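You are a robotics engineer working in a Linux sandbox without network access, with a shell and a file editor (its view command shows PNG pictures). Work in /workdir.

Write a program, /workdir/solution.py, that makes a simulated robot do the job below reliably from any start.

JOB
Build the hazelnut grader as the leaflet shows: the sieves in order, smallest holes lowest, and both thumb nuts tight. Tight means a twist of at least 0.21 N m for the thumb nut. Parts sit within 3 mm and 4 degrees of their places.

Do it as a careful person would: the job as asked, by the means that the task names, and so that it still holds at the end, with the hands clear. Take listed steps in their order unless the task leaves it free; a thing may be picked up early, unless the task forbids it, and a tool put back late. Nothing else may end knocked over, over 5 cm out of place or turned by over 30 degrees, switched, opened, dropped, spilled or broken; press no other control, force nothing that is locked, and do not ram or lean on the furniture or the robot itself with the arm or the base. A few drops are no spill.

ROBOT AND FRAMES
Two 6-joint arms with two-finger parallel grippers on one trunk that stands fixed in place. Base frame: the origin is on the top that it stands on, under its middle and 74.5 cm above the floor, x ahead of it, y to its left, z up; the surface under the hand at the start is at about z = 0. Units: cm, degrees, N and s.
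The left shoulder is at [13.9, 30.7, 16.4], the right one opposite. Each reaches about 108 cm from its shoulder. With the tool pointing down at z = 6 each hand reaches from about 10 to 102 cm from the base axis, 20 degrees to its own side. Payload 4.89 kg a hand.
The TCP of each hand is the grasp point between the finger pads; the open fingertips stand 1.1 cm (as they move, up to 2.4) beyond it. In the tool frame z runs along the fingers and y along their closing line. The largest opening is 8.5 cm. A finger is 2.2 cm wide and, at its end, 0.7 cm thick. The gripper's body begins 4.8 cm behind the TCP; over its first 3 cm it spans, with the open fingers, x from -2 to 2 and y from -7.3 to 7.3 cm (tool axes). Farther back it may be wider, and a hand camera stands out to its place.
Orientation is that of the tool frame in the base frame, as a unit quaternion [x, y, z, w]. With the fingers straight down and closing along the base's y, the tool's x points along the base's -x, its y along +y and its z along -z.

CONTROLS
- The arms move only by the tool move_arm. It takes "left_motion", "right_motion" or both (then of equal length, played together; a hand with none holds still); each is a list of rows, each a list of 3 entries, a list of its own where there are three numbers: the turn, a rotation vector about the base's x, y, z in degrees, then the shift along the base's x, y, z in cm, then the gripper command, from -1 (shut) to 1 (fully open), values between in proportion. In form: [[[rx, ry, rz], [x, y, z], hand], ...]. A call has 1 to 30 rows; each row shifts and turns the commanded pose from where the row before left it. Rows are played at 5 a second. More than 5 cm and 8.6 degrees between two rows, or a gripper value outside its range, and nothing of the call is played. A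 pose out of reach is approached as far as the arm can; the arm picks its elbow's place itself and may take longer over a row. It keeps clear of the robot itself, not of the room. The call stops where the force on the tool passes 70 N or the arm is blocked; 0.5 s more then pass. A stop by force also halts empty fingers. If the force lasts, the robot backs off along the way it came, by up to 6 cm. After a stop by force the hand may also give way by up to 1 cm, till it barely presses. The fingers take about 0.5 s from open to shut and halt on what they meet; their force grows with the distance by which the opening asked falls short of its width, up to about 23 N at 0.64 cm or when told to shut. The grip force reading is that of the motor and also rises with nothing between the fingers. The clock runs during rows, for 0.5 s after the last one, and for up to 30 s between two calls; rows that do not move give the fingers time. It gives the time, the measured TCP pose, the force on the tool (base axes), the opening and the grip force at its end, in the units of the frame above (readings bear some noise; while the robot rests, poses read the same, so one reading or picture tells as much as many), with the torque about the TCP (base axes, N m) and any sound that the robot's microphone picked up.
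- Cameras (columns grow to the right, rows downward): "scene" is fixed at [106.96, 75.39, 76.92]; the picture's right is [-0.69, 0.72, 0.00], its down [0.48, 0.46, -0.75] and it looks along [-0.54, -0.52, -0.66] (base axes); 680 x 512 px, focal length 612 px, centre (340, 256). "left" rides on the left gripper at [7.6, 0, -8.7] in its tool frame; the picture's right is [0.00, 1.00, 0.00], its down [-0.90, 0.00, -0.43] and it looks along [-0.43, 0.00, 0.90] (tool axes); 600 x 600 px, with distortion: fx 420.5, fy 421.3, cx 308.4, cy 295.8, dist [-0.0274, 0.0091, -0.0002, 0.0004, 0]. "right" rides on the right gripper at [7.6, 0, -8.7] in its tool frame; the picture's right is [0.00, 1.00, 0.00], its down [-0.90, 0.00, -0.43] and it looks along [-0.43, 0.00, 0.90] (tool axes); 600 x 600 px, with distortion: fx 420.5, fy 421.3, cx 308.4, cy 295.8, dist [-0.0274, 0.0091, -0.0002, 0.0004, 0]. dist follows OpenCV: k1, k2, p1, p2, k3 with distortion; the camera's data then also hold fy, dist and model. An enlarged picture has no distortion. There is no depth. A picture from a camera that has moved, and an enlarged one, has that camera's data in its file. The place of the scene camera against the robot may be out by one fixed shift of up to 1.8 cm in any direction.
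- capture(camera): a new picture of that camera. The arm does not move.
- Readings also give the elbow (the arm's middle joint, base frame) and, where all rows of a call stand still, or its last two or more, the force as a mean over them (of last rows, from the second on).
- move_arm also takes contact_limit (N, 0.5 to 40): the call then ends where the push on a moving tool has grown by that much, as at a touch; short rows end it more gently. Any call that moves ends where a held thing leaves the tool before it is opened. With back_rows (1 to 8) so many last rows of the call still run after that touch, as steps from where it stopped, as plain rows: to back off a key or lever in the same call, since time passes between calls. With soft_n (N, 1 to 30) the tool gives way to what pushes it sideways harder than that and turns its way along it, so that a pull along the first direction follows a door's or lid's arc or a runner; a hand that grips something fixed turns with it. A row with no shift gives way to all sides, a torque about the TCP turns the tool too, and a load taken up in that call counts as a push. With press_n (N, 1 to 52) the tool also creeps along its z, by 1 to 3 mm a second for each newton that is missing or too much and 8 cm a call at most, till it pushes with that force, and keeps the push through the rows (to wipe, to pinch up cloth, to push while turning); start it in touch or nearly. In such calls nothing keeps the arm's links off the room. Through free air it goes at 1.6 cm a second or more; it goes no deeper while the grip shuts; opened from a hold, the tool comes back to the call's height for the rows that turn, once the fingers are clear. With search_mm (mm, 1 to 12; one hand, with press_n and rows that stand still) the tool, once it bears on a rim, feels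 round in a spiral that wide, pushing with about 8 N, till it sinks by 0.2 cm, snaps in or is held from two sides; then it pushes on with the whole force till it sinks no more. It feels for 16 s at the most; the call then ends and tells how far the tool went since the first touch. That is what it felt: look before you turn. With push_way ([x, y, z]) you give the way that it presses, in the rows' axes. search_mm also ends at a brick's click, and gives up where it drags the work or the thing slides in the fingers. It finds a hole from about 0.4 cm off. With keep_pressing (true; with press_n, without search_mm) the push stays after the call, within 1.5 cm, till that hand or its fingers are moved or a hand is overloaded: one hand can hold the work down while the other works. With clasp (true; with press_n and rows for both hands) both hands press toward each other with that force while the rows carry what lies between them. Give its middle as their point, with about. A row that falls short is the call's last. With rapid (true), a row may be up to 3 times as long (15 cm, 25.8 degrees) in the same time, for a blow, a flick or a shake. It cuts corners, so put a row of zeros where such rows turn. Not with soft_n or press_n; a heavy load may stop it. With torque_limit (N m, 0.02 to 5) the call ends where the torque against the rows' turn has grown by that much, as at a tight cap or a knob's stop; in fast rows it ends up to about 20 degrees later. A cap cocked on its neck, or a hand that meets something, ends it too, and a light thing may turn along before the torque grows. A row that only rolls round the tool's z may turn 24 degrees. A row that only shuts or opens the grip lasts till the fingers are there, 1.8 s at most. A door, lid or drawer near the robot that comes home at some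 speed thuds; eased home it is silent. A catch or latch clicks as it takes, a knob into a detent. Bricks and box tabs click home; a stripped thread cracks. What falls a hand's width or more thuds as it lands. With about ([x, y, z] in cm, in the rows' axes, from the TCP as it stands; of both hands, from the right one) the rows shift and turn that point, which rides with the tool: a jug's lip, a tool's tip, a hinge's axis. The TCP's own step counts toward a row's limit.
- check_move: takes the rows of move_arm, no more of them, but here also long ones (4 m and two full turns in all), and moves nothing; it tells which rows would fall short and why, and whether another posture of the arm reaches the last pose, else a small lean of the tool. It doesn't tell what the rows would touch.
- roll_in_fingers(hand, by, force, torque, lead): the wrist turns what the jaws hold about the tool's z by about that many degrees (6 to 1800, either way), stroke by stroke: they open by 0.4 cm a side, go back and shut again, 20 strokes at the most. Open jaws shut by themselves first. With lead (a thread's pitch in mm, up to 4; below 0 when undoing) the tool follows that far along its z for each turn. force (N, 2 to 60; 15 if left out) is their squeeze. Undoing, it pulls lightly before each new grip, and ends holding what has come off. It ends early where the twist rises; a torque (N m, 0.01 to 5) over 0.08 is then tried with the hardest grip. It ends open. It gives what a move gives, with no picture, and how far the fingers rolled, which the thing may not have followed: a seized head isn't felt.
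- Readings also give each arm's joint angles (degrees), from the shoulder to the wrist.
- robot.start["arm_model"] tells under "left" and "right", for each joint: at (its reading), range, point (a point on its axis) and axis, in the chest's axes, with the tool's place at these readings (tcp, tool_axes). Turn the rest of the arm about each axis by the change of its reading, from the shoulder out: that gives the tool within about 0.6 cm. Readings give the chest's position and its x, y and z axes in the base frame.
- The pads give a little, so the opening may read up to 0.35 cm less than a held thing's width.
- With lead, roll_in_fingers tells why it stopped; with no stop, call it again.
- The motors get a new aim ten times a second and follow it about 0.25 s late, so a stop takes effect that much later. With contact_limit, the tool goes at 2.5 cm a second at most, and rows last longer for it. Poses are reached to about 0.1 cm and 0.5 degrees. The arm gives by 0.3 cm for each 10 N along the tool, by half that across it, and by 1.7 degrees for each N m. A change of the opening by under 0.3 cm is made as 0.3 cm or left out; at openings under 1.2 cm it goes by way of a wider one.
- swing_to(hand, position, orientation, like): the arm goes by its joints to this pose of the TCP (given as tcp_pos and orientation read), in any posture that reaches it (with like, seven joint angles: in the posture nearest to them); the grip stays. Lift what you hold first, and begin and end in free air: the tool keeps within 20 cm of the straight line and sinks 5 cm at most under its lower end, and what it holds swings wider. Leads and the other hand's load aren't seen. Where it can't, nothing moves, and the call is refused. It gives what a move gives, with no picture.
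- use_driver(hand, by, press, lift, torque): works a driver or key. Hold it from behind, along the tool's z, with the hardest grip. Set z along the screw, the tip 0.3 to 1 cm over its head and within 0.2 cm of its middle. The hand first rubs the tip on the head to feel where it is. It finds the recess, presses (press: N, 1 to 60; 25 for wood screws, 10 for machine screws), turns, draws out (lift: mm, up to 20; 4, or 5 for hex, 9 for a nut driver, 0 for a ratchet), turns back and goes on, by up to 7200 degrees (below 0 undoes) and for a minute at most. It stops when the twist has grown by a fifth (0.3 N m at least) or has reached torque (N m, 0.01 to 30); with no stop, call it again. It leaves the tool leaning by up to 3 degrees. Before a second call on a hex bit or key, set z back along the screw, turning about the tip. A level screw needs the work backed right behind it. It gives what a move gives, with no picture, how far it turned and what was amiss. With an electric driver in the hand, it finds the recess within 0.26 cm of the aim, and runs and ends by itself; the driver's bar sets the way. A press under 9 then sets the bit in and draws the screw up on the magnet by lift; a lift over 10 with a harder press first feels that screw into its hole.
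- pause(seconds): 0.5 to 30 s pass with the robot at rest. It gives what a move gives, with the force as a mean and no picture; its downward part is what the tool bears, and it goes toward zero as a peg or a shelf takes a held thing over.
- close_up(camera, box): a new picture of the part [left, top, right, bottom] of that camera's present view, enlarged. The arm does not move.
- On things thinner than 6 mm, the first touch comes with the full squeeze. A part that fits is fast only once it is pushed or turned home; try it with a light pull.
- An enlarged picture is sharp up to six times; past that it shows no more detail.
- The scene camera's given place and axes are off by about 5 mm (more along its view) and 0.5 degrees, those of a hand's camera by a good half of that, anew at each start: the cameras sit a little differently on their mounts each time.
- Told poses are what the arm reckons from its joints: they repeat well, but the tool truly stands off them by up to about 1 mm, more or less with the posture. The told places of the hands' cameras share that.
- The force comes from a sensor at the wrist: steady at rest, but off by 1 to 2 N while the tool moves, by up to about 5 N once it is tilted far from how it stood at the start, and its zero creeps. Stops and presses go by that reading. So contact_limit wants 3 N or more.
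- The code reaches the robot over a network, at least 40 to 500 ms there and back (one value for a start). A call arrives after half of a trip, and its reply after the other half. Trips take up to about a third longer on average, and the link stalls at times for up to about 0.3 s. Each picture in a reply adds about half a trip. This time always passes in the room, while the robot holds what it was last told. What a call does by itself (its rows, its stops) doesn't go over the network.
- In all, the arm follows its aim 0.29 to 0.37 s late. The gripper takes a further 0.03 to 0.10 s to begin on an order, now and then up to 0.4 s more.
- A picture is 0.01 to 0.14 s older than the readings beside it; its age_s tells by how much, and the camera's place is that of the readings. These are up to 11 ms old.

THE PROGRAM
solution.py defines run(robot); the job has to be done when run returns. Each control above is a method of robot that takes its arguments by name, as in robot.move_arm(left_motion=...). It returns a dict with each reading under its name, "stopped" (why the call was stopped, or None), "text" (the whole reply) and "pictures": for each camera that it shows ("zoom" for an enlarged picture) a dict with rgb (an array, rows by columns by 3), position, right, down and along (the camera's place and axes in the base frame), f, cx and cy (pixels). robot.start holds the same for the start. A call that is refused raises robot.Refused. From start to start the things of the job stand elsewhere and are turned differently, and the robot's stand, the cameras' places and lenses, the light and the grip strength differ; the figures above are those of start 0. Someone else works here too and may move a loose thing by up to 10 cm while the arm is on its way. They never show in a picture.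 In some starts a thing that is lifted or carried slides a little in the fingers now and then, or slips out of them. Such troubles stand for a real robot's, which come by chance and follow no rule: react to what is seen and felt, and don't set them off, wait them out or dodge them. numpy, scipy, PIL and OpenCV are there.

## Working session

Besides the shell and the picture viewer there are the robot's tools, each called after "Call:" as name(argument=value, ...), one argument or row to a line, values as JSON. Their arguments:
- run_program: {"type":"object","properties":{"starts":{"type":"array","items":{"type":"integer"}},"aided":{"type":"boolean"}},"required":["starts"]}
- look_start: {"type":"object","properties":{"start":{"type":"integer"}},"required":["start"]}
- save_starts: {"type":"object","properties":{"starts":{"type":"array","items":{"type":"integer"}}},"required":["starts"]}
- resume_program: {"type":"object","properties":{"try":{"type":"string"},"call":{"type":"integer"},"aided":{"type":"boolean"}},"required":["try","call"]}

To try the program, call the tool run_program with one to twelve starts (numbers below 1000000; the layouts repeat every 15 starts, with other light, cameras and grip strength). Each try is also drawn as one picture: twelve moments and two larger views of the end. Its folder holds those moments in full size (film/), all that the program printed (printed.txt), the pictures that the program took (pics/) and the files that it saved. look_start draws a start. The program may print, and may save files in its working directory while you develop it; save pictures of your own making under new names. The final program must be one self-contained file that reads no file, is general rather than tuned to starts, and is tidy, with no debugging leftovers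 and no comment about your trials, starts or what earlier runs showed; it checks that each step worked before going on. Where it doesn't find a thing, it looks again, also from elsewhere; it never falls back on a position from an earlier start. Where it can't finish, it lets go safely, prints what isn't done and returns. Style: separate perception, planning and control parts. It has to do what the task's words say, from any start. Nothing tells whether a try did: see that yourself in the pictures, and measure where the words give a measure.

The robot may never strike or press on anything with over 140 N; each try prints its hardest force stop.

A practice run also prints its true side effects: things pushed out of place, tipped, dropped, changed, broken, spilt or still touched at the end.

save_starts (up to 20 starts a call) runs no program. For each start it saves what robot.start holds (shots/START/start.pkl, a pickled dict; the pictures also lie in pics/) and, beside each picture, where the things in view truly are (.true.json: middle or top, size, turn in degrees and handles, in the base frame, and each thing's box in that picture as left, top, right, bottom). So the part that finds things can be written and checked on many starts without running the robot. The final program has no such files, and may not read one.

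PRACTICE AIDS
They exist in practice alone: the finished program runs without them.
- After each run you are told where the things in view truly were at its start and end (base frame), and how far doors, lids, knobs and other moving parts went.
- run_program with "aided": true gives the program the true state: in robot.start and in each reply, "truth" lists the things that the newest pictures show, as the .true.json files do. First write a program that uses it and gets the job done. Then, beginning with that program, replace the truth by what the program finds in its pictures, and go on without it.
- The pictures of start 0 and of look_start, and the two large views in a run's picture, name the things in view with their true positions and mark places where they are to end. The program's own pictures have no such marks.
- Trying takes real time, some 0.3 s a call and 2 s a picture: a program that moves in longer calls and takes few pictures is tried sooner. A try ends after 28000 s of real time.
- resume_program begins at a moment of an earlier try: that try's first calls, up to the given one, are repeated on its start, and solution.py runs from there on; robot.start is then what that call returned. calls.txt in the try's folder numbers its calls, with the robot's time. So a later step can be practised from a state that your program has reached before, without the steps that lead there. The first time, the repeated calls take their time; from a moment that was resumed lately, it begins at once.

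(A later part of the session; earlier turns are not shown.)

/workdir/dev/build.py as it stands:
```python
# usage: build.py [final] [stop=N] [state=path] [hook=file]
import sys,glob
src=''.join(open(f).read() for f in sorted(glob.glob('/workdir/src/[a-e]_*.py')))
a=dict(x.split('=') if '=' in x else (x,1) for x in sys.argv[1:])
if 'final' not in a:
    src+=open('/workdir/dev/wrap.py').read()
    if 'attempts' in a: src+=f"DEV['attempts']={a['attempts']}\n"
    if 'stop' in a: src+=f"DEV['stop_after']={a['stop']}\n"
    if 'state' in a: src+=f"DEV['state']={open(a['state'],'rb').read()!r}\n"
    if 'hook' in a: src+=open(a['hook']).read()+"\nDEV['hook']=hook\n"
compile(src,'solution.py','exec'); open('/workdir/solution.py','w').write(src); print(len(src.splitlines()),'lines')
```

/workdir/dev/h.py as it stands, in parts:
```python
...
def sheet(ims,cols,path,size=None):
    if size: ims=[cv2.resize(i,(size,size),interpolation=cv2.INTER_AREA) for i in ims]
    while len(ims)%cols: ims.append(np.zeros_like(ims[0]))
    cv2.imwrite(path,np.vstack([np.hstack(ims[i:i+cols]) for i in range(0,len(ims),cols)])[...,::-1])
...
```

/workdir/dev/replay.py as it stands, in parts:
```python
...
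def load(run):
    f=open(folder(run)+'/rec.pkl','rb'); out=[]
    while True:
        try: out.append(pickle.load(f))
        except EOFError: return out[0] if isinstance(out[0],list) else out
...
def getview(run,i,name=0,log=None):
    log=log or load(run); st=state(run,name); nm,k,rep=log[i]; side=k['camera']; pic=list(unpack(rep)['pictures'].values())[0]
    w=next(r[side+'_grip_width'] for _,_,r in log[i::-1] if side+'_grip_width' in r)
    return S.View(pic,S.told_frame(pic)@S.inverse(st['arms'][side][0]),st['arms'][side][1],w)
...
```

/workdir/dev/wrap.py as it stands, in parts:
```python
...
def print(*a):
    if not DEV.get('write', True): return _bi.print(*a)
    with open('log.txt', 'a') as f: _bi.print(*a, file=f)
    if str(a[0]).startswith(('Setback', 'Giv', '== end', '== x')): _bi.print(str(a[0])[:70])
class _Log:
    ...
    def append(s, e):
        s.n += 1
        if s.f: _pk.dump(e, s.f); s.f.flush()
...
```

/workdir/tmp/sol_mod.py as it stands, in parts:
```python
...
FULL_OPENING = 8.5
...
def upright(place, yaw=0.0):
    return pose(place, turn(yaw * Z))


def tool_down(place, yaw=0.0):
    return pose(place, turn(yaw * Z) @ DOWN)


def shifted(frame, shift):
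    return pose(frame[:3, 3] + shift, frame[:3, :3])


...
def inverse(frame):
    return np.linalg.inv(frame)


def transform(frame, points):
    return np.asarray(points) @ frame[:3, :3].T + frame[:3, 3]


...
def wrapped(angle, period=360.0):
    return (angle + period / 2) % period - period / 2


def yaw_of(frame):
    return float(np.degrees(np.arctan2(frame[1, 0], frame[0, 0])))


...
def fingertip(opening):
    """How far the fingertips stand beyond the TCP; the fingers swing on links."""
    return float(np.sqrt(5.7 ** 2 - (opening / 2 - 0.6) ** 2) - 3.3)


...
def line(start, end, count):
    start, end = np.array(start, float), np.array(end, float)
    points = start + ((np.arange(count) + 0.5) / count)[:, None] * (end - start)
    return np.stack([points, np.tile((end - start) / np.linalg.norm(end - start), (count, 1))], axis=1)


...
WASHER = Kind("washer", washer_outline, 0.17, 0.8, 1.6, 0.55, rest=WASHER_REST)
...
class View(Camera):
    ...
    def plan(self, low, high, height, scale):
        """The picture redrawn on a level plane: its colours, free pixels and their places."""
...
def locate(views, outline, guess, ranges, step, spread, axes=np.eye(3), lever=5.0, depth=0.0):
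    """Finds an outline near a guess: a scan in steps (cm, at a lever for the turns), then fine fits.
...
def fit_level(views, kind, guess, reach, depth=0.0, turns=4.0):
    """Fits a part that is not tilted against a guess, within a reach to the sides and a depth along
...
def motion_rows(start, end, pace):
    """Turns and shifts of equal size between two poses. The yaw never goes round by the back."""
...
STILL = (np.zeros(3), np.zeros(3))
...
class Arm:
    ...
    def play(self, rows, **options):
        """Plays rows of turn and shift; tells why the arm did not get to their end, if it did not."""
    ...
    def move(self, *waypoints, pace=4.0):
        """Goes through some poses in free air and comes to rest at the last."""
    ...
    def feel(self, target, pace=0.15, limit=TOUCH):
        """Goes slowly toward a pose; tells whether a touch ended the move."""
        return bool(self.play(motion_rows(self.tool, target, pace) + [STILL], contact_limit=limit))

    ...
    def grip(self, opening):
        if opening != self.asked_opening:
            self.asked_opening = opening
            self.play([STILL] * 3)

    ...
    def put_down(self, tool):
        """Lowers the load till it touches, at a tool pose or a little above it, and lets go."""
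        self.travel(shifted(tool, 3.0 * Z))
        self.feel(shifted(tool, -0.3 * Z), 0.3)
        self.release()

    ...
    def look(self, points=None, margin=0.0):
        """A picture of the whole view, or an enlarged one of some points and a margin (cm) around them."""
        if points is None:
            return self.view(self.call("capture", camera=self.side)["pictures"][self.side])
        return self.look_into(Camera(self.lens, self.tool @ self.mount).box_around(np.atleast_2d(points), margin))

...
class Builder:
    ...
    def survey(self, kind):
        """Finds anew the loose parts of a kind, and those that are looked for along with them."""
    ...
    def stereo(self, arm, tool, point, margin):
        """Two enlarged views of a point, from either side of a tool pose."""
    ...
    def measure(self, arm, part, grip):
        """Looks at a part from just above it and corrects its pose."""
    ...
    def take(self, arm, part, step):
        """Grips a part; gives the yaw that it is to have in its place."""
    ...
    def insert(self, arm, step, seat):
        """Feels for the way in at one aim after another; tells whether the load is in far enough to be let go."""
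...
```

View /workdir/tmp/a.png

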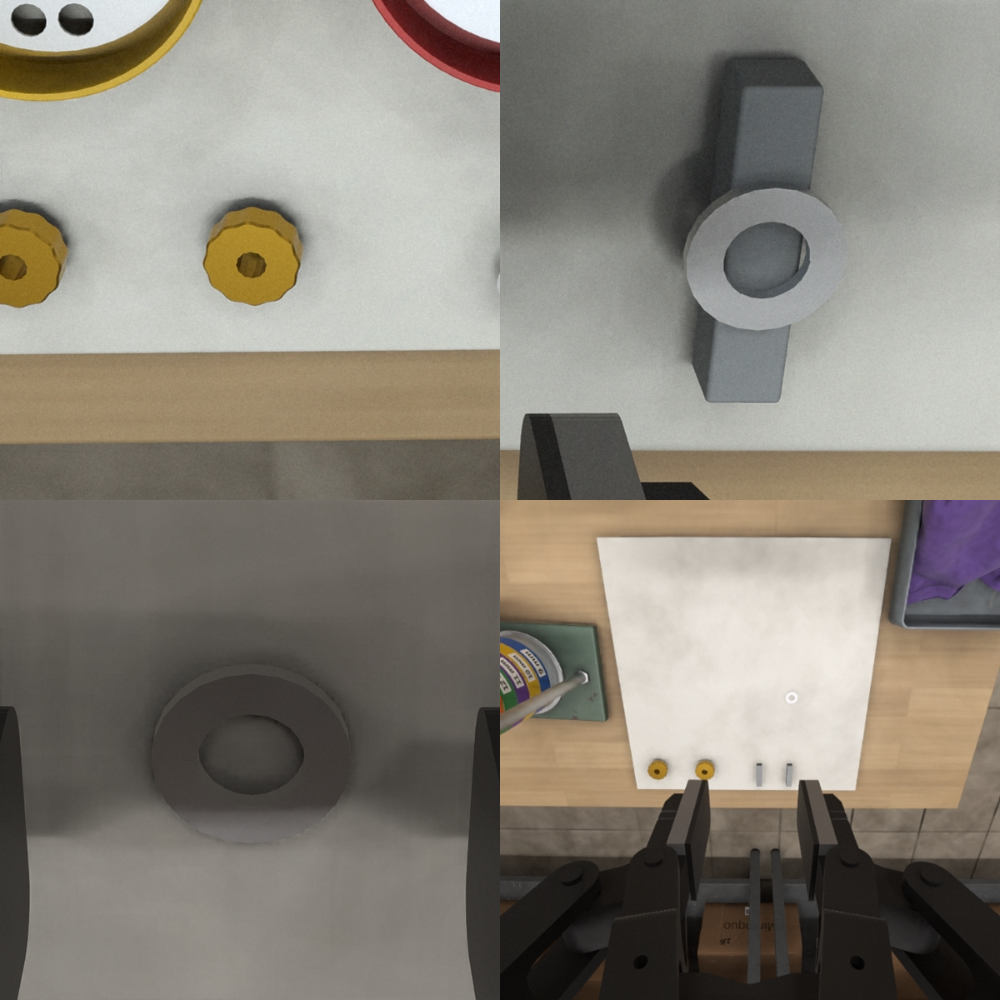

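```bash
cd /workdir && cat > dev/s3.py <<'EOF'
import sys; sys.path.insert(0,'/workdir/dev')
from replay import *
from sol_mod import *
def fitmat(v,c=(47.5,45),L=34.5,W=35):
    out=[]
    for a,b in (((c[0]+L/2,c[1]-14),(c[0]+L/2,c[1]+14)),((c[0]-L/2,c[1]-14),(c[0]-L/2,c[1]+14)),((c[0]-14,c[1]+W/2),(c[0]+14,c[1]+W/2)),((c[0]-14,c[1]-W/2),(c[0]+14,c[1]-W/2))):
        m=(np.array(a)+b)/2; d=np.array(b)-m; n=np.abs(d[::-1])/14
        f=locate([v],lambda e:[line((*-d,0),(*d,0),60)],upright((*m,.8)),(2*n[0],2*n[1],0,0,0,0),.1,(n[0],n[1],0,0,0,1),lever=14)
        out.append((round(f.frame[:2,3]@n,2),round(f.support,2)))
    return out
v=getview('18_1',169,'x'); print(fitmat(v))
im,free,pl=v.plan((25,20),(70,70),.8,16); cv2.imwrite('/workdir/tmp/a.png',im[...,::-1])
for s in (15,17,18,19,20,21,22,23,24,25):
    log=load(f'14_{s}')
    for i,(nm,k,r) in enumerate(log):
        if nm=='capture' and k['camera']=='left' and abs(list(r['pictures'].values())[0]['position'][1]-46)<1:
            print(s,i,fitmat(getview(f'14_{s}',i,0,log))); break
ims=[cv2.imread(glob.glob(f'/workdir/shots/{s}/pics/*scene.png')[0])[200:512,280:680] for s in range(15)]
H.sheet([i[...,::-1] for i in ims],4,'/workdir/tmp/b.png')
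EOF
python dev/s3.py
```

```text
[(np.float64(65.83), 1.0), (np.float64(31.96), 1.0), (np.float64(61.43), 1.0), (np.float64(27.57), 1.0)]
15 7 [(np.float64(65.86), 1.0), (np.float64(31.93), 1.0), (np.float64(61.49), 1.0), (np.float64(27.59), 0.92)]
17 7 [(np.float64(65.78), 1.0), (np.float64(31.92), 1.0), (np.float64(61.56), 1.0), (np.float64(27.67), 0.88)]
18 7 [(np.float64(65.77), 1.0), (np.float64(31.89), 1.0), (np.float64(61.36), 1.0), (np.float64(27.48), 0.95)]
19 7 [(np.float64(65.83), 1.0), (np.float64(31.96), 1.0), (np.float64(61.45), 1.0), (np.float64(27.6), 0.97)]
20 7 [(np.float64(65.63), 1.0), (np.float64(31.82), 1.0), (np.float64(61.47), 1.0), (np.float64(27.64), 0.95)]
21 7 [(np.float64(65.79), 1.0), (np.float64(31.92), 1.0), (np.float64(61.45), 1.0), (np.float64(27.59), 0.93)]
22 7 [(np.float64(65.8), 1.0), (np.float64(31.96), 1.0), (np.float64(61.54), 1.0), (np.float64(27.69), 0.97)]
23 7 [(np.float64(65.73), 1.0), (np.float64(31.89), 1.0), (np.float64(61.51), 1.0), (np.float64(27.67), 0.97)]
24 7 [(np.float64(65.94), 1.0), (np.float64(32.05), 1.0), (np.float64(61.55), 1.0), (np.float64(27.69), 0.98)]
25 7 [(np.float64(65.74), 1.0), (np.float64(31.89), 1.0), (np.float64(61.35), 1.0), (np.float64(27.5), 0.95)][ WARN:0@0.577] global loadsave.cpp:1063 imwrite_ Unsupported depth image for selected encoder is fallbacked to CV_8U.
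```

View /workdir/tmp/b.png

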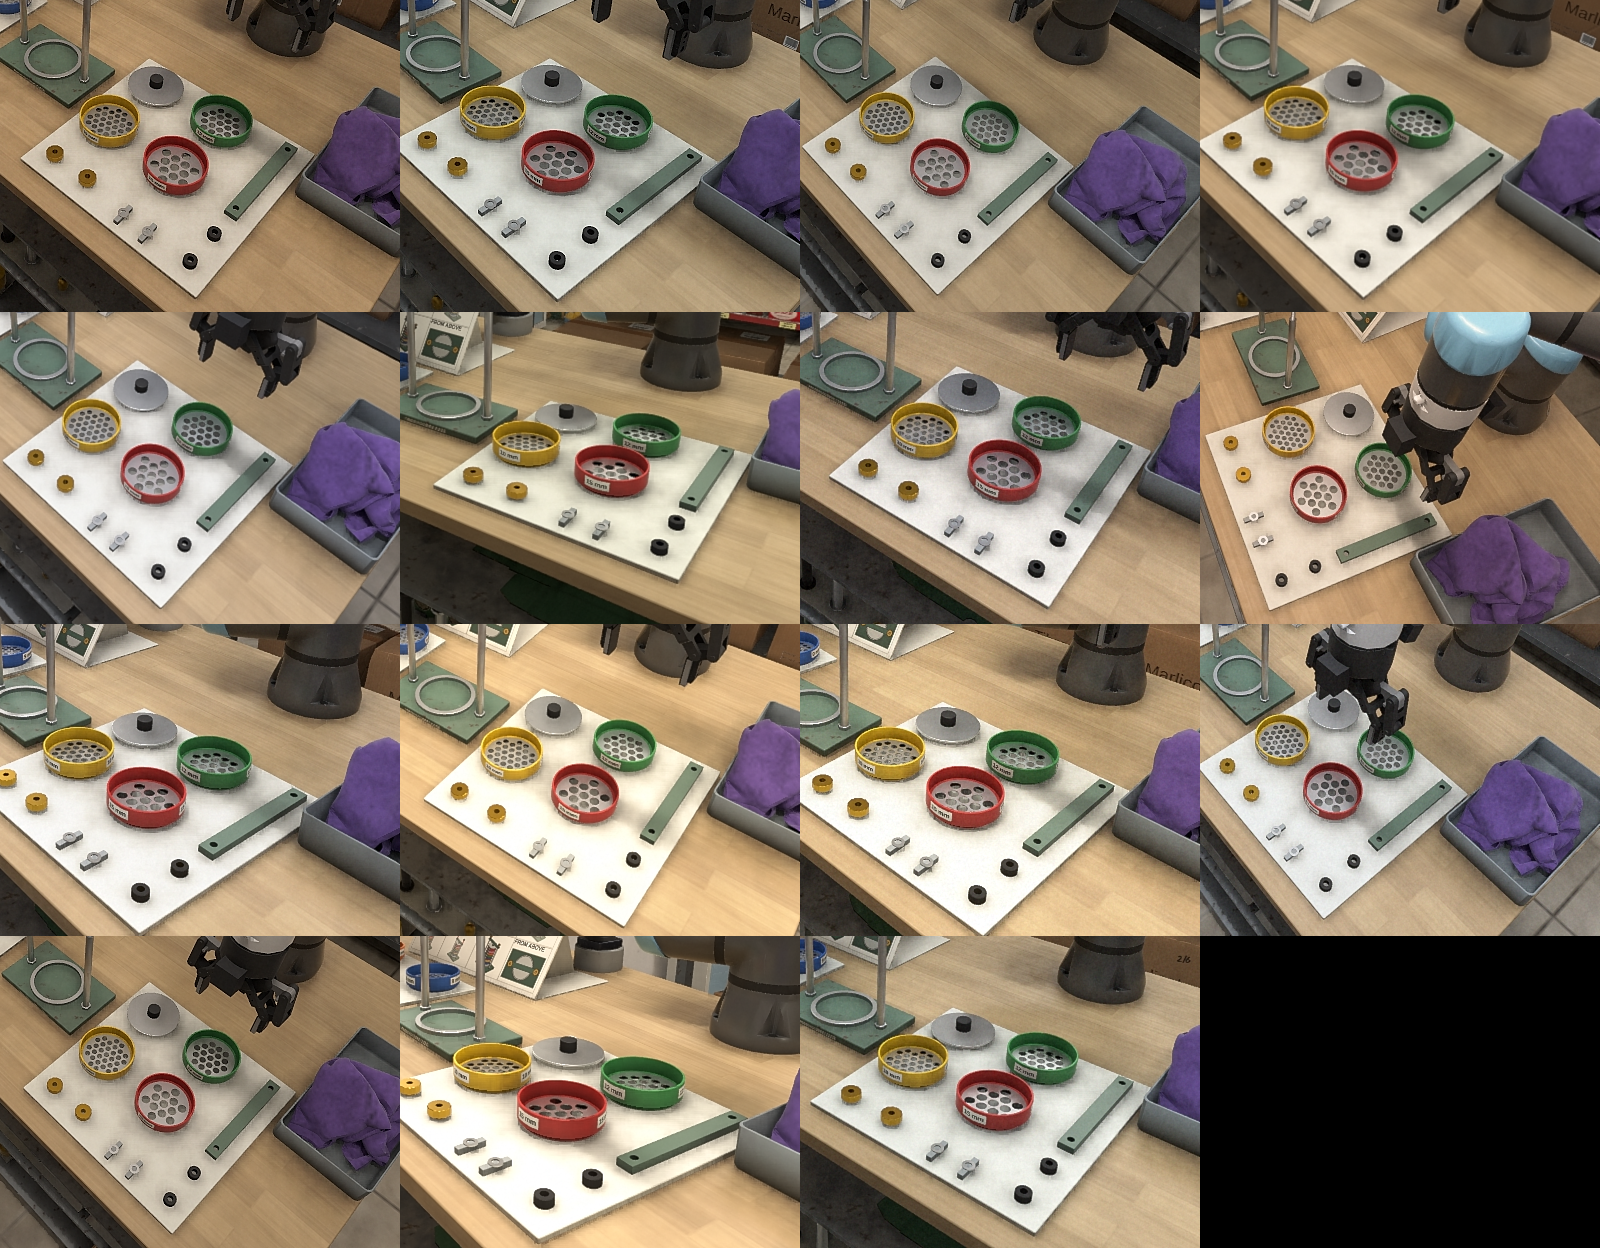

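```bash
cd /workdir && cp -r src tmp/src_019 && cat > dev/k5.py <<'EOF'
def corner_outline(eye):
    return [line((-0.8, side * 0.8, 0), (-2.2, side * 2.2, 0), 30) for side in (-1, 1)]
def H_(w): return float(np.clip(2 * w / FULL_OPENING - 1, -1, 1))
def ws(rec):
    r = rec.pause(seconds=.5); return [(t['centre'], t['tilt']) for t in r['truth'] if 'washer' in t['name']]
def pinch_test(b, rec, part, off, depth):
    arm = b.arms['left']; arm.load = None; arm.grip(3.4); b.measure(arm, part, tool_down(1.85 * Z, wrapped(-yaw_of(part.frame), 180) * 0 + (0 if abs(yaw_of(part.frame)) < 90 else 180)))
    p = part.frame[:3, 3]; tool = tool_down((p[0] + off, p[1], 1.77 + fingertip(1.6) - depth))
    arm.move(shifted(tool, 2 * Z)); arm.move(shifted(tool, .4 * Z), pace=.5); arm.move(tool, pace=.2); arm.grip(0); w = arm.opening; t0 = arm.tool[:3, 3] - p
    arm.play(motion_rows(arm.tool, shifted(arm.tool, 1.0 * Z), .3) + [STILL] * 15); arm.look(p, 2.)
    print('   pinch', off, depth, 'tcp-washer', np.round(t0, 2), 'w', w, arm.opening, ws(rec))
    held = arm.opening > 1
    if held: arm.feel(shifted(arm.tool, -1.0 * Z), .2)
    arm.grip(3.4); arm.move(shifted(arm.tool, 5 * Z)); return held
def pinch_tests(b, rec, lists):
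    parts = [p for p in b.loose if p.kind is WASHER]
    for part, tests in zip(parts, lists):
        for off, depth in tests:
            try:
                if not pinch_test(b, rec, part, off, depth): break
            except Setback as s: print('Setback', s); break
def see(b, arm, w, corner=None):
    arm.grip(3.4); views = b.stereo(arm, tool_down(w[:3, 3] + 7 * Z, 45 * (corner is not None)), w[:3, 3], 2.8)
    f = fit_level(views, WASHER, w, .9, 1.0); out = [np.round(f.frame[:3, 3], 2), round(f.support, 2)]
    if corner is not None:
        c = locate(views, corner_outline, corner, (.4, .4, 0, 0, 0, 0), .05, (1, 1, .05, 0, 0, 2)); corner = c.frame
        out += [np.round(corner[:3, 3], 2), round(c.support, 2), 'rel', np.round(transform(inverse(corner), f.frame[:3, 3]), 2)]
    print('   see', *out); return f.frame, corner
def drag(b, arm, w, shift, press, yaw=0):
    arm.grip(0); t = tool_down(w[:3, 3] + fingertip(0) * Z, yaw); arm.move(shifted(t, 3 * Z)); arm.move(shifted(t, .4 * Z), pace=.6)
    arm.play([STILL] * 10, press_n=press); a = arm.tool[:3, 3]
    s = arm.play(motion_rows(arm.tool, shifted(arm.tool, np.array(shift, float)), .4) + [STILL] * 3, press_n=press)
    print('   drag', shift, press, 'from', np.round(a - w[:3, 3], 2), 'by', np.round(arm.tool[:3, 3] - a, 2), s)
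    arm.play(motion_rows(arm.tool, shifted(arm.tool, 1.0 * Z), .3) + [STILL]); arm.move(shifted(arm.tool, 3 * Z))
    return shifted(w, np.array(shift, float))
def drag_tests(b, rec):
    arm = b.arms['left']; part = max((p for p in b.loose if p.kind is WASHER), key=lambda p: p.frame[1, 3])
    b.take(arm, part, [s for s in b.to_do if s.kind is WASHER][0]); arm.put_down(shifted(arm.taken_at, (-4.3, 1.5, -.2))); arm.move(tool_down((58.5, 52.4, 9)))
    w, _ = see(b, arm, upright((58.6, 52.5, .97)))
    for shift, press in [((0, -4, 0), 3), ((0, -6, 0), 6), ((3, 0, 0), 3), ((-3, 0, 0), 2), ((0, 10, 0), 4)]:
        e = drag(b, arm, w, shift, press); arm.look(); print(ws(rec))
        t = min((np.array(c) for c, _ in ws(rec) if c[2] < 1.2), key=lambda c: np.linalg.norm(c - e[:3, 3]))
        w, _ = see(b, arm, upright((t[0], t[1], .97))); print('    lag', np.round(w[:3, 3] - e[:3, 3], 2))
def corner_test(b, rec, d, cover, depth):
    arm = b.arms['left']; part = max((p for p in b.loose if p.kind is WASHER), key=lambda p: p.frame[1, 3])
    corner = upright((65.8, 61.45, .8), 45)
    b.take(arm, part, [s for s in b.to_do if s.kind is WASHER][0]); at = transform(corner, -1.8 * X)
    arm.put_down(tool_down((at[0], at[1], arm.taken_at[2, 3] - .2), 45)); arm.move(shifted(arm.tool, 6 * Z))
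    w = upright((at[0], at[1], .97))
    for _ in range(4):
        w, corner = see(b, arm, w, corner); miss = (transform(corner, -d * X) - w[:3, 3]) * [1, 1, 0]
        if np.linalg.norm(miss) < .07: break
        w = drag(b, arm, w, np.round(miss, 2), 3, 45)
    for c in cover:
        p = w[:3, 3]; tool = tool_down(p * [1, 1, 0] + (1.1 - c) * corner[:3, 0] + (.97 + fingertip(1.6) - depth) * Z, 45)
        arm.grip(3.4); arm.move(shifted(tool, 2 * Z)); arm.move(shifted(tool, .9 * Z), pace=.5); touched = arm.feel(tool, .2); arm.look(p, 2.); t0 = transform(inverse(corner), arm.tool[:3, 3])
        arm.grip(0); w0 = arm.opening; t1 = transform(inverse(corner), arm.tool[:3, 3]); arm.look(p, 2.)
        arm.play(motion_rows(arm.tool, shifted(arm.tool, 1.5 * Z), .3) + [STILL] * 15); arm.look(p, 2.)
        print('   corner pinch', d, c, depth, touched, np.round(t0, 2), np.round(t1, 2), 'w', w0, arm.opening, ws(rec))
        if arm.opening > 1: arm.feel(shifted(arm.tool, -1.5 * Z), .2)
        arm.grip(3.4); arm.move(shifted(arm.tool, 5 * Z)); w, corner = see(b, arm, w, corner)
def hook(b, rec):
    b.survey(WASHER); x = rec.start['left_tcp_pos'][0]; TESTS[min(TESTS, key=lambda k: abs(k - x))](b, rec)
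TESTS = {43.54: lambda b, r: pinch_tests(b, r, [[(o, .55) for o in (.8, .9, 1., 1.1, 1.2, 1.3)], [(0, d) for d in (.42, .33, .26, .2, .14)]]),
         41.67: drag_tests, 51.02: lambda b, r: corner_test(b, r, .56, (.2, .35, .1), .5), 44.51: lambda b, r: corner_test(b, r, .56, (.4, .25, .1), .35)}
EOF
python dev/build.py hook=dev/k5.py
```

```text
1707 lines
```

Call:
run_program(
  starts=[0,2,3,4],
  aided=true,
)

```text
start 0: the program ran to its end; ended at 233 s after 116 calls; force stops 0; side effects: none; picture: runs/020_start0/film.png
truly, at the start (base frame, cm): sieve stand middle [45.9, 15.5, 13.0], turned 90.0 degrees; catch pan middle [60.4, -4.4, 2.3], turned 92.0 degrees; sieve middle [38.4, -5.2, 2.3], turned 92.0 degrees; sieve middle [50.9, 33.5, 2.3], turned 90.0 degrees; sieve middle [61.2, -26.4, 2.3], turned 92.0 degrees; sieve middle [37.9, 47.0, 2.3], turned 90.0 degrees; sieve middle [39.2, -27.2, 2.3], turned 92.0 degrees; sieve middle [49.8, -15.8, 2.3], turned 92.0 degrees; sieve middle [50.9, 47.0, 2.3], turned 90.0 degrees; sieve lid middle [37.9, 33.5, 2.2], turned 90.0 degrees; clamp bar middle [42.9, 58.0, 1.3], turned -180.0 degrees; rubber buffer middle [56.4, 58.0, 1.4], turned 90.0 degrees; washer middle [62.9, 46.5, 1.7], turned 90.0 degrees; rubber buffer middle [62.4, 58.0, 1.4], turned 90.0 degrees; washer middle [62.9, 51.0, 1.7], turned 90.0 degrees; thumb nut middle [61.9, 31.5, 1.5], turned 90.0 degrees
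truly, at the end (base frame, cm): sieve stand middle [45.9, 15.5, 13.0], turned 90.0 degrees; catch pan middle [60.4, -4.4, 2.3], turned 92.0 degrees; sieve middle [38.4, -5.2, 2.3], turned 92.0 degrees; sieve middle [50.7, 33.2, 2.3], turned 90.0 degrees; sieve middle [61.2, -26.4, 2.3], turned 92.0 degrees; sieve middle [37.9, 46.7, 2.3], turned 89.0 degrees; sieve middle [39.2, -27.2, 2.3], turned 92.0 degrees; sieve middle [49.8, -15.8, 2.3], turned 92.0 degrees; sieve middle [50.8, 46.7, 2.3], turned 89.0 degrees; sieve lid middle [37.7, 33.3, 2.2], turned 89.0 degrees; clamp bar middle [43.0, 57.7, 1.3], turned 179.0 degrees; rubber buffer middle [56.5, 57.5, 1.4], turned 89.0 degrees; washer middle [58.6, 45.1, 0.9], turned 110.0 degrees; rubber buffer middle [62.5, 57.4, 1.4], turned 89.0 degrees; washer middle [62.5, 51.0, 1.5], turned 0.0 degrees; thumb nut middle [61.7, 31.0, 1.5], turned 89.0 degrees

start 2: the program ran to its end; ended at 237 s after 130 calls; force stops 0; side effects: none; picture: runs/020_start2/film.png
truly, at the start (base frame, cm): sieve stand middle [47.1, 15.2, 13.0], turned 89.0 degrees; catch pan middle [61.0, -2.7, 2.3], turned 90.0 degrees; sieve middle [39.0, -2.6, 2.3], turned 90.0 degrees; sieve middle [50.9, 33.5, 2.3], turned 90.0 degrees; sieve middle [61.0, -24.7, 2.3], turned 90.0 degrees; sieve middle [37.9, 47.0, 2.3], turned 90.0 degrees; sieve middle [39.0, -24.6, 2.3], turned 90.0 degrees; sieve middle [50.0, -13.6, 2.3], turned 90.0 degrees; sieve middle [50.9, 47.0, 2.3], turned 90.0 degrees; sieve lid middle [37.9, 33.5, 2.2], turned 90.0 degrees; clamp bar middle [42.9, 58.0, 1.3], turned -180.0 degrees; rubber buffer middle [56.4, 58.0, 1.4], turned 90.0 degrees; washer middle [62.9, 46.5, 1.7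], turned 90.0 degrees; rubber buffer middle [62.4, 58.0, 1.4], turned 90.0 degrees; washer middle [62.9, 51.0, 1.7], turned 90.0 degrees; thumb nut middle [61.9, 31.5, 1.5], turned 90.0 degrees
truly, at the end (base frame, cm): sieve stand middle [47.1, 15.2, 13.0], turned 89.0 degrees; catch pan middle [61.0, -2.7, 2.3], turned 90.0 degrees; sieve middle [39.0, -2.6, 2.3], turned 90.0 degrees; sieve middle [54.5, 35.3, 2.3], turned 90.0 degrees; sieve middle [61.0, -24.7, 2.3], turned 90.0 degrees; sieve middle [37.9, 47.0, 2.3], turned 90.0 degrees; sieve middle [39.0, -24.6, 2.3], turned 90.0 degrees; sieve middle [50.0, -13.6, 2.3], turned 90.0 degrees; sieve middle [50.9, 47.0, 2.3], turned 90.0 degrees; sieve lid middle [37.9, 33.5, 2.2], turned 90.0 degrees; clamp bar middle [42.9, 58.0, 1.3], turned 180.0 degrees; rubber buffer middle [56.4, 58.0, 1.4], turned 90.0 degrees; washer middle [62.9, 46.5, 1.7], turned 90.0 degrees; rubber buffer middle [62.4, 58.0, 1.4], turned 90.0 degrees; washer middle [59.4, 52.5, 0.9], turned 89.0 degrees; thumb nut middle [61.9, 31.5, 1.5], turned 90.0 degrees

start 3: the program ran to its end; ended at 278 s after 144 calls; force stops 0; side effects: none; picture: runs/020_start3/film.png
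truly, at the start (base frame, cm): sieve stand middle [46.4, 15.3, 13.0], turned 88.0 degrees; catch pan middle [60.8, -4.8, 2.3], turned 92.0 degrees; sieve middle [38.9, -5.4, 2.3], turned 92.0 degrees; sieve middle [50.9, 33.5, 2.3], turned 90.0 degrees; sieve middle [61.5, -26.8, 2.3], turned 92.0 degrees; sieve middle [37.9, 47.0, 2.3], turned 90.0 degrees; sieve middle [39.5, -27.4, 2.3], turned 92.0 degrees; sieve middle [50.2, -16.1, 2.3], turned 92.0 degrees; sieve middle [50.9, 47.0, 2.3], turned 90.0 degrees; sieve lid middle [37.9, 33.5, 2.2], turned 90.0 degrees; clamp bar middle [42.9, 58.0, 1.3], turned -180.0 degrees; rubber buffer middle [56.4, 58.0, 1.4], turned 90.0 degrees; washer middle [62.9, 46.5, 1.7], turned 90.0 degrees; rubber buffer middle [62.4, 58.0, 1.4], turned 90.0 degrees; washer middle [62.9, 51.0, 1.7], turned 90.0 degrees; thumb nut middle [61.9, 31.5, 1.5], turned 90.0 degrees
truly, at the end (base frame, cm): sieve stand middle [46.4, 15.3, 13.0], turned 88.0 degrees; catch pan middle [60.8, -4.8, 2.3], turned 92.0 degrees; sieve middle [38.9, -5.4, 2.3], turned 92.0 degrees; sieve middle [50.8, 33.3, 2.3], turned 90.0 degrees; sieve middle [61.5, -26.8, 2.3], turned 92.0 degrees; sieve middle [37.8, 46.9, 2.3], turned 90.0 degrees; sieve middle [39.5, -27.4, 2.3], turned 92.0 degrees; sieve middle [50.2, -16.1, 2.3], turned 92.0 degrees; sieve middle [50.8, 46.9, 2.3], turned 90.0 degrees; sieve lid middle [37.8, 33.3, 2.2], turned 90.0 degrees; clamp bar middle [42.8, 57.8, 1.3], turned 180.0 degrees; rubber buffer middle [56.3, 57.8, 1.4], turned 90.0 degrees; washer middle [62.8, 46.3, 1.7], turned 90.0 degrees; rubber buffer middle [62.3, 57.8, 1.4], turned 90.0 degrees; washer middle [65.3, 60.9, 0.9], turned 135.0 degrees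; thumb nut middle [61.7, 31.3, 1.5], turned 90.0 degrees

start 4: the program ran to its end; ended at 281 s after 144 calls; force stops 0; side effects: none; picture: runs/020_start4/film.png
truly, at the start (base frame, cm): sieve stand middle [45.9, 15.5, 13.0], turned 90.0 degrees; catch pan middle [58.2, -2.5, 2.3], turned 89.0 degrees; sieve middle [36.2, -2.2, 2.3], turned 89.0 degrees; sieve middle [50.9, 33.5, 2.3], turned 90.0 degrees; sieve middle [58.0, -24.5, 2.3], turned 89.0 degrees; sieve middle [37.9, 47.0, 2.3], turned 90.0 degrees; sieve middle [36.0, -24.2, 2.3], turned 89.0 degrees; sieve middle [47.1, -13.3, 2.3], turned 89.0 degrees; sieve middle [50.9, 47.0, 2.3], turned 90.0 degrees; sieve lid middle [37.9, 33.5, 2.2], turned 90.0 degrees; clamp bar middle [42.9, 58.0, 1.3], turned -180.0 degrees; rubber buffer middle [56.4, 58.0, 1.4], turned 90.0 degrees; washer middle [62.9, 46.5, 1.7], turned 90.0 degrees; rubber buffer middle [62.4, 58.0, 1.4], turned 90.0 degrees; washer middle [62.9, 51.0, 1.7], turned 90.0 degrees; thumb nut middle [61.9, 31.5, 1.5], turned 90.0 degrees
truly, at the end (base frame, cm): sieve stand middle [45.9, 15.5, 13.0], turned 90.0 degrees; catch pan middle [58.2, -2.5, 2.3], turned 89.0 degrees; sieve middle [36.2, -2.2, 2.3], turned 89.0 degrees; sieve middle [51.1, 33.0, 2.3], turned 89.0 degrees; sieve middle [58.0, -24.5, 2.3], turned 89.0 degrees; sieve middle [38.4, 46.8, 2.3], turned 89.0 degrees; sieve middle [36.0, -24.2, 2.3], turned 89.0 degrees; sieve middle [47.1, -13.3, 2.3], turned 89.0 degrees; sieve middle [51.4, 46.5, 2.3], turned 88.0 degrees; sieve lid middle [38.1, 33.3, 2.2], turned 89.0 degrees; clamp bar middle [43.7, 57.7, 1.3], turned 179.0 degrees; rubber buffer middle [57.1, 57.4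, 1.4], turned 89.0 degrees; washer middle [63.5, 45.5, 1.7], turned 89.0 degrees; rubber buffer middle [63.1, 57.3, 1.4], turned 89.0 degrees; washer middle [67.5, 60.4, 0.1], turned 155.0 degrees; thumb nut middle [62.0, 30.7, 1.5], turned 89.0 degrees
```

```bash
cd /workdir; for s in 0 2 3 4; do echo "--- $s"; grep -v "^   stop" runs/020_start$s/log.txt | cut -c1-190 | head -50; done
```

```text
--- 0
== 0 call 17 t 36.4
   pinch 0.8 0.55 tcp-washer [ 0.81 -0.05  1.92] w 1.61 1.61 [([62.8, 46.5, 2.7], 0), ([62.9, 51.0, 1.7], 0)]
   pinch 0.9 0.55 tcp-washer [ 0.93 -0.1   1.96] w 1.61 1.61 [([62.8, 46.4, 2.6], 1), ([62.9, 51.0, 1.7], 0)]
   pinch 1.0 0.55 tcp-washer [1.03 0.03 1.89] w 1.61 1.61 [([62.8, 46.5, 2.7], 0), ([62.9, 51.0, 1.7], 0)]
   pinch 1.1 0.55 tcp-washer [ 1.08 -0.04  1.97] w 0.79 0.79 [([58.6, 45.4, 1.4], 179), ([62.8, 51.0, 2.3], 1)]
   pinch 0 0.42 tcp-washer [0.02 0.02 2.07] w 1.61 1.61 [([58.6, 45.4, 0.9], 180), ([62.8, 51.0, 2.6], 0)]
   pinch 0 0.33 tcp-washer [-0.    0.06  2.31] w 0.17 0.17 [([58.6, 45.1, 0.9], 180), ([62.8, 51.0, 2.7], 90)]
--- 2
== 0 call 17 t 33.5
   see [58.63 52.59  0.96] 0.86
   drag (0, -4, 0) 3 from [0.05 0.   2.41] by [-0.02 -4.03  0.01] None
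[([62.9, 46.5, 1.7], 0), ([58.8, 49.2, 0.9], 0)]
   see [58.76 49.29  0.94] 0.82
    lag [ 0.12  0.7  -0.01]
   drag (0, -6, 0) 6 from [-0.01  0.    2.41] by [ 0.06 -5.98  0.01] None
[([62.9, 46.5, 1.7], 0), ([58.9, 43.5, 0.9], 0)]
   see [58.84 43.54  1.03] 0.87
    lag [0.08 0.25 0.09]
   drag (3, 0, 0) 3 from [-0.01 -0.01  2.29] by [ 3.06 -0.03  0.  ] None
[([62.9, 46.5, 1.7], 0), ([60.4, 43.5, 0.9], 0)]
   see [60.31 43.55  0.99] 0.87
    lag [-1.52  0.02 -0.05]
   drag (-3, 0, 0) 2 from [ 0.04 -0.03  2.38] by [-3.12 -0.02 -0.01] None
[([62.9, 46.5, 1.7], 0), ([59.1, 43.5, 0.9], 0)]
   see [59.07 43.56  0.95] 0.66
    lag [ 1.76  0.01 -0.04]
   drag (0, 10, 0) 4 from [-0.04  0.01  2.36] by [ 0.02  9.97 -0.03] None
[([62.9, 46.5, 1.7], 0), ([59.4, 52.5, 0.9], 0)]
   see [59.33 52.5   0.93] 0.83
    lag [ 0.26 -1.07 -0.02]
--- 3
== 0 call 17 t 36.0
   see [64.6  60.14  0.96] 0.81 [65.88 61.42  0.81] 0.66 rel [-1.81  0.    0.16]
   drag [ 0.89  0.88 -0.  ] 3 from [-0.02  0.03  2.42] by [0.86 0.85 0.  ] None
   see [65.01 60.6   1.04] 0.83 [65.91 61.41  0.78] 0.78 rel [-1.21  0.07  0.25]
   drag [ 0.51  0.41 -0.  ] 3 from [0.05 0.07 2.32] by [0.51 0.32 0.  ] None
   see [65.34 60.85  1.01] 0.9 [65.93 61.44  0.75] 0.73 rel [-0.83  0.01  0.25]
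   drag [ 0.2   0.19 -0.  ] 3 from [0.06 0.04 2.33] by [0.14 0.19 0.03] None
   see [65.41 60.95  0.95] 0.91 [65.89 61.45  0.76] 0.68 rel [-0.69 -0.01  0.19]
   drag [ 0.08  0.1  -0.  ] 3 from [0.02 0.02 2.44] by [ 0.07  0.08 -0.01] None
   corner pinch 0.56 0.2 0.5 False [ 0.32 -0.1   2.16] [ 0.34 -0.02  2.12] w 1.6 1.6 [([62.9, 46.5, 1.7], 0), ([65.4, 61.0, 2.4], 0)]
   see [65.44 60.93  1.02] 0.68 [65.88 61.35  0.77] 0.91 rel [-0.61  0.01  0.25]
   corner pinch 0.56 0.35 0.5 False [ 0.13 -0.01  2.18] [0.17 0.   2.22] w 1.6 1.6 [([62.8, 46.3, 1.7], 0), ([65.3, 60.9, 2.3], 0)]
   see [65.38 60.85  1.04] 0.93 [65.77 61.23  0.75] 1.0 rel [-0.55 -0.    0.29]
   corner pinch 0.56 0.1 0.5 False [0.45 0.05 2.09] [0.45 0.05 2.1 ] w 1.6 1.6 [([62.8, 46.3, 1.7], 0), ([65.3, 60.9, 2.4], 0)]
   see [65.34 60.84  1.  ] 0.92 [65.78 61.25  0.72] 0.99 rel [-0.61  0.02  0.27]
--- 4
== 0 call 17 t 38.1
   see [64.54 60.18  0.97] 0.88 [65.82 61.48  0.77] 0.5 rel [-1.82 -0.01  0.21]
   drag [ 0.88  0.9  -0.  ] 3 from [-0.02 -0.01  2.32] by [0.89 0.87 0.01] None
   see [64.88 60.52  1.  ] 0.84 [65.85 61.51  0.74] 0.75 rel [-1.39 -0.02  0.26]
   drag [ 0.57  0.59 -0.  ] 3 from [-0.02  0.06  2.33] by [ 0.58  0.58 -0.01] None
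   see [65.34 60.96  0.99] 0.93 [65.86 61.51  0.72] 0.73 rel [-0.75 -0.03  0.26]
   drag [ 0.12  0.15 -0.  ] 3 from [0.05 0.02 2.33] by [0.04 0.13 0.  ] None
   see [65.39 61.06  0.98] 0.94 [65.87 61.49  0.71] 0.97 rel [-0.65  0.03  0.27]
   drag [ 0.08  0.04 -0.  ] 3 from [0.02 0.02 2.35] by [ 0.05  0.07 -0.03] None
   corner pinch 0.56 0.4 0.35 False [0.17 0.01 2.27] [ 0.2  -0.02  2.45] w 1.59 0.0 [([62.9, 46.5, 1.7], 0), ([66.8, 60.5, 0.1], 0)]
   see [66.38 60.44  0.85] 0.28 [65.87 61.5   0.7 ] 0.99 rel [-0.39 -1.11  0.15]
   corner pinch 0.56 0.25 0.35 False [ 0.48 -1.09  2.25] [ 0.48 -1.11  2.43] w 0.0 0.0 [([63.5, 45.5, 1.7], 0), ([67.5, 60.4, 0.1], 0)]
   see [67.52 60.41  0.15] 0.79 [65.87 61.5   0.7 ] 0.0 rel [ 0.4  -1.94 -0.55]
   corner pinch 0.56 0.1 0.35 False [ 1.36 -1.96  2.35] [ 1.35 -1.96  2.35] w 0.0 0.0 [([63.5, 45.5, 1.7], 0), ([67.5, 60.4, 0.1], 0)]
   see [67.5  60.4   0.22] 0.74 [65.87 61.5   0.7 ] 0.0 rel [ 0.38 -1.94 -0.49]
```

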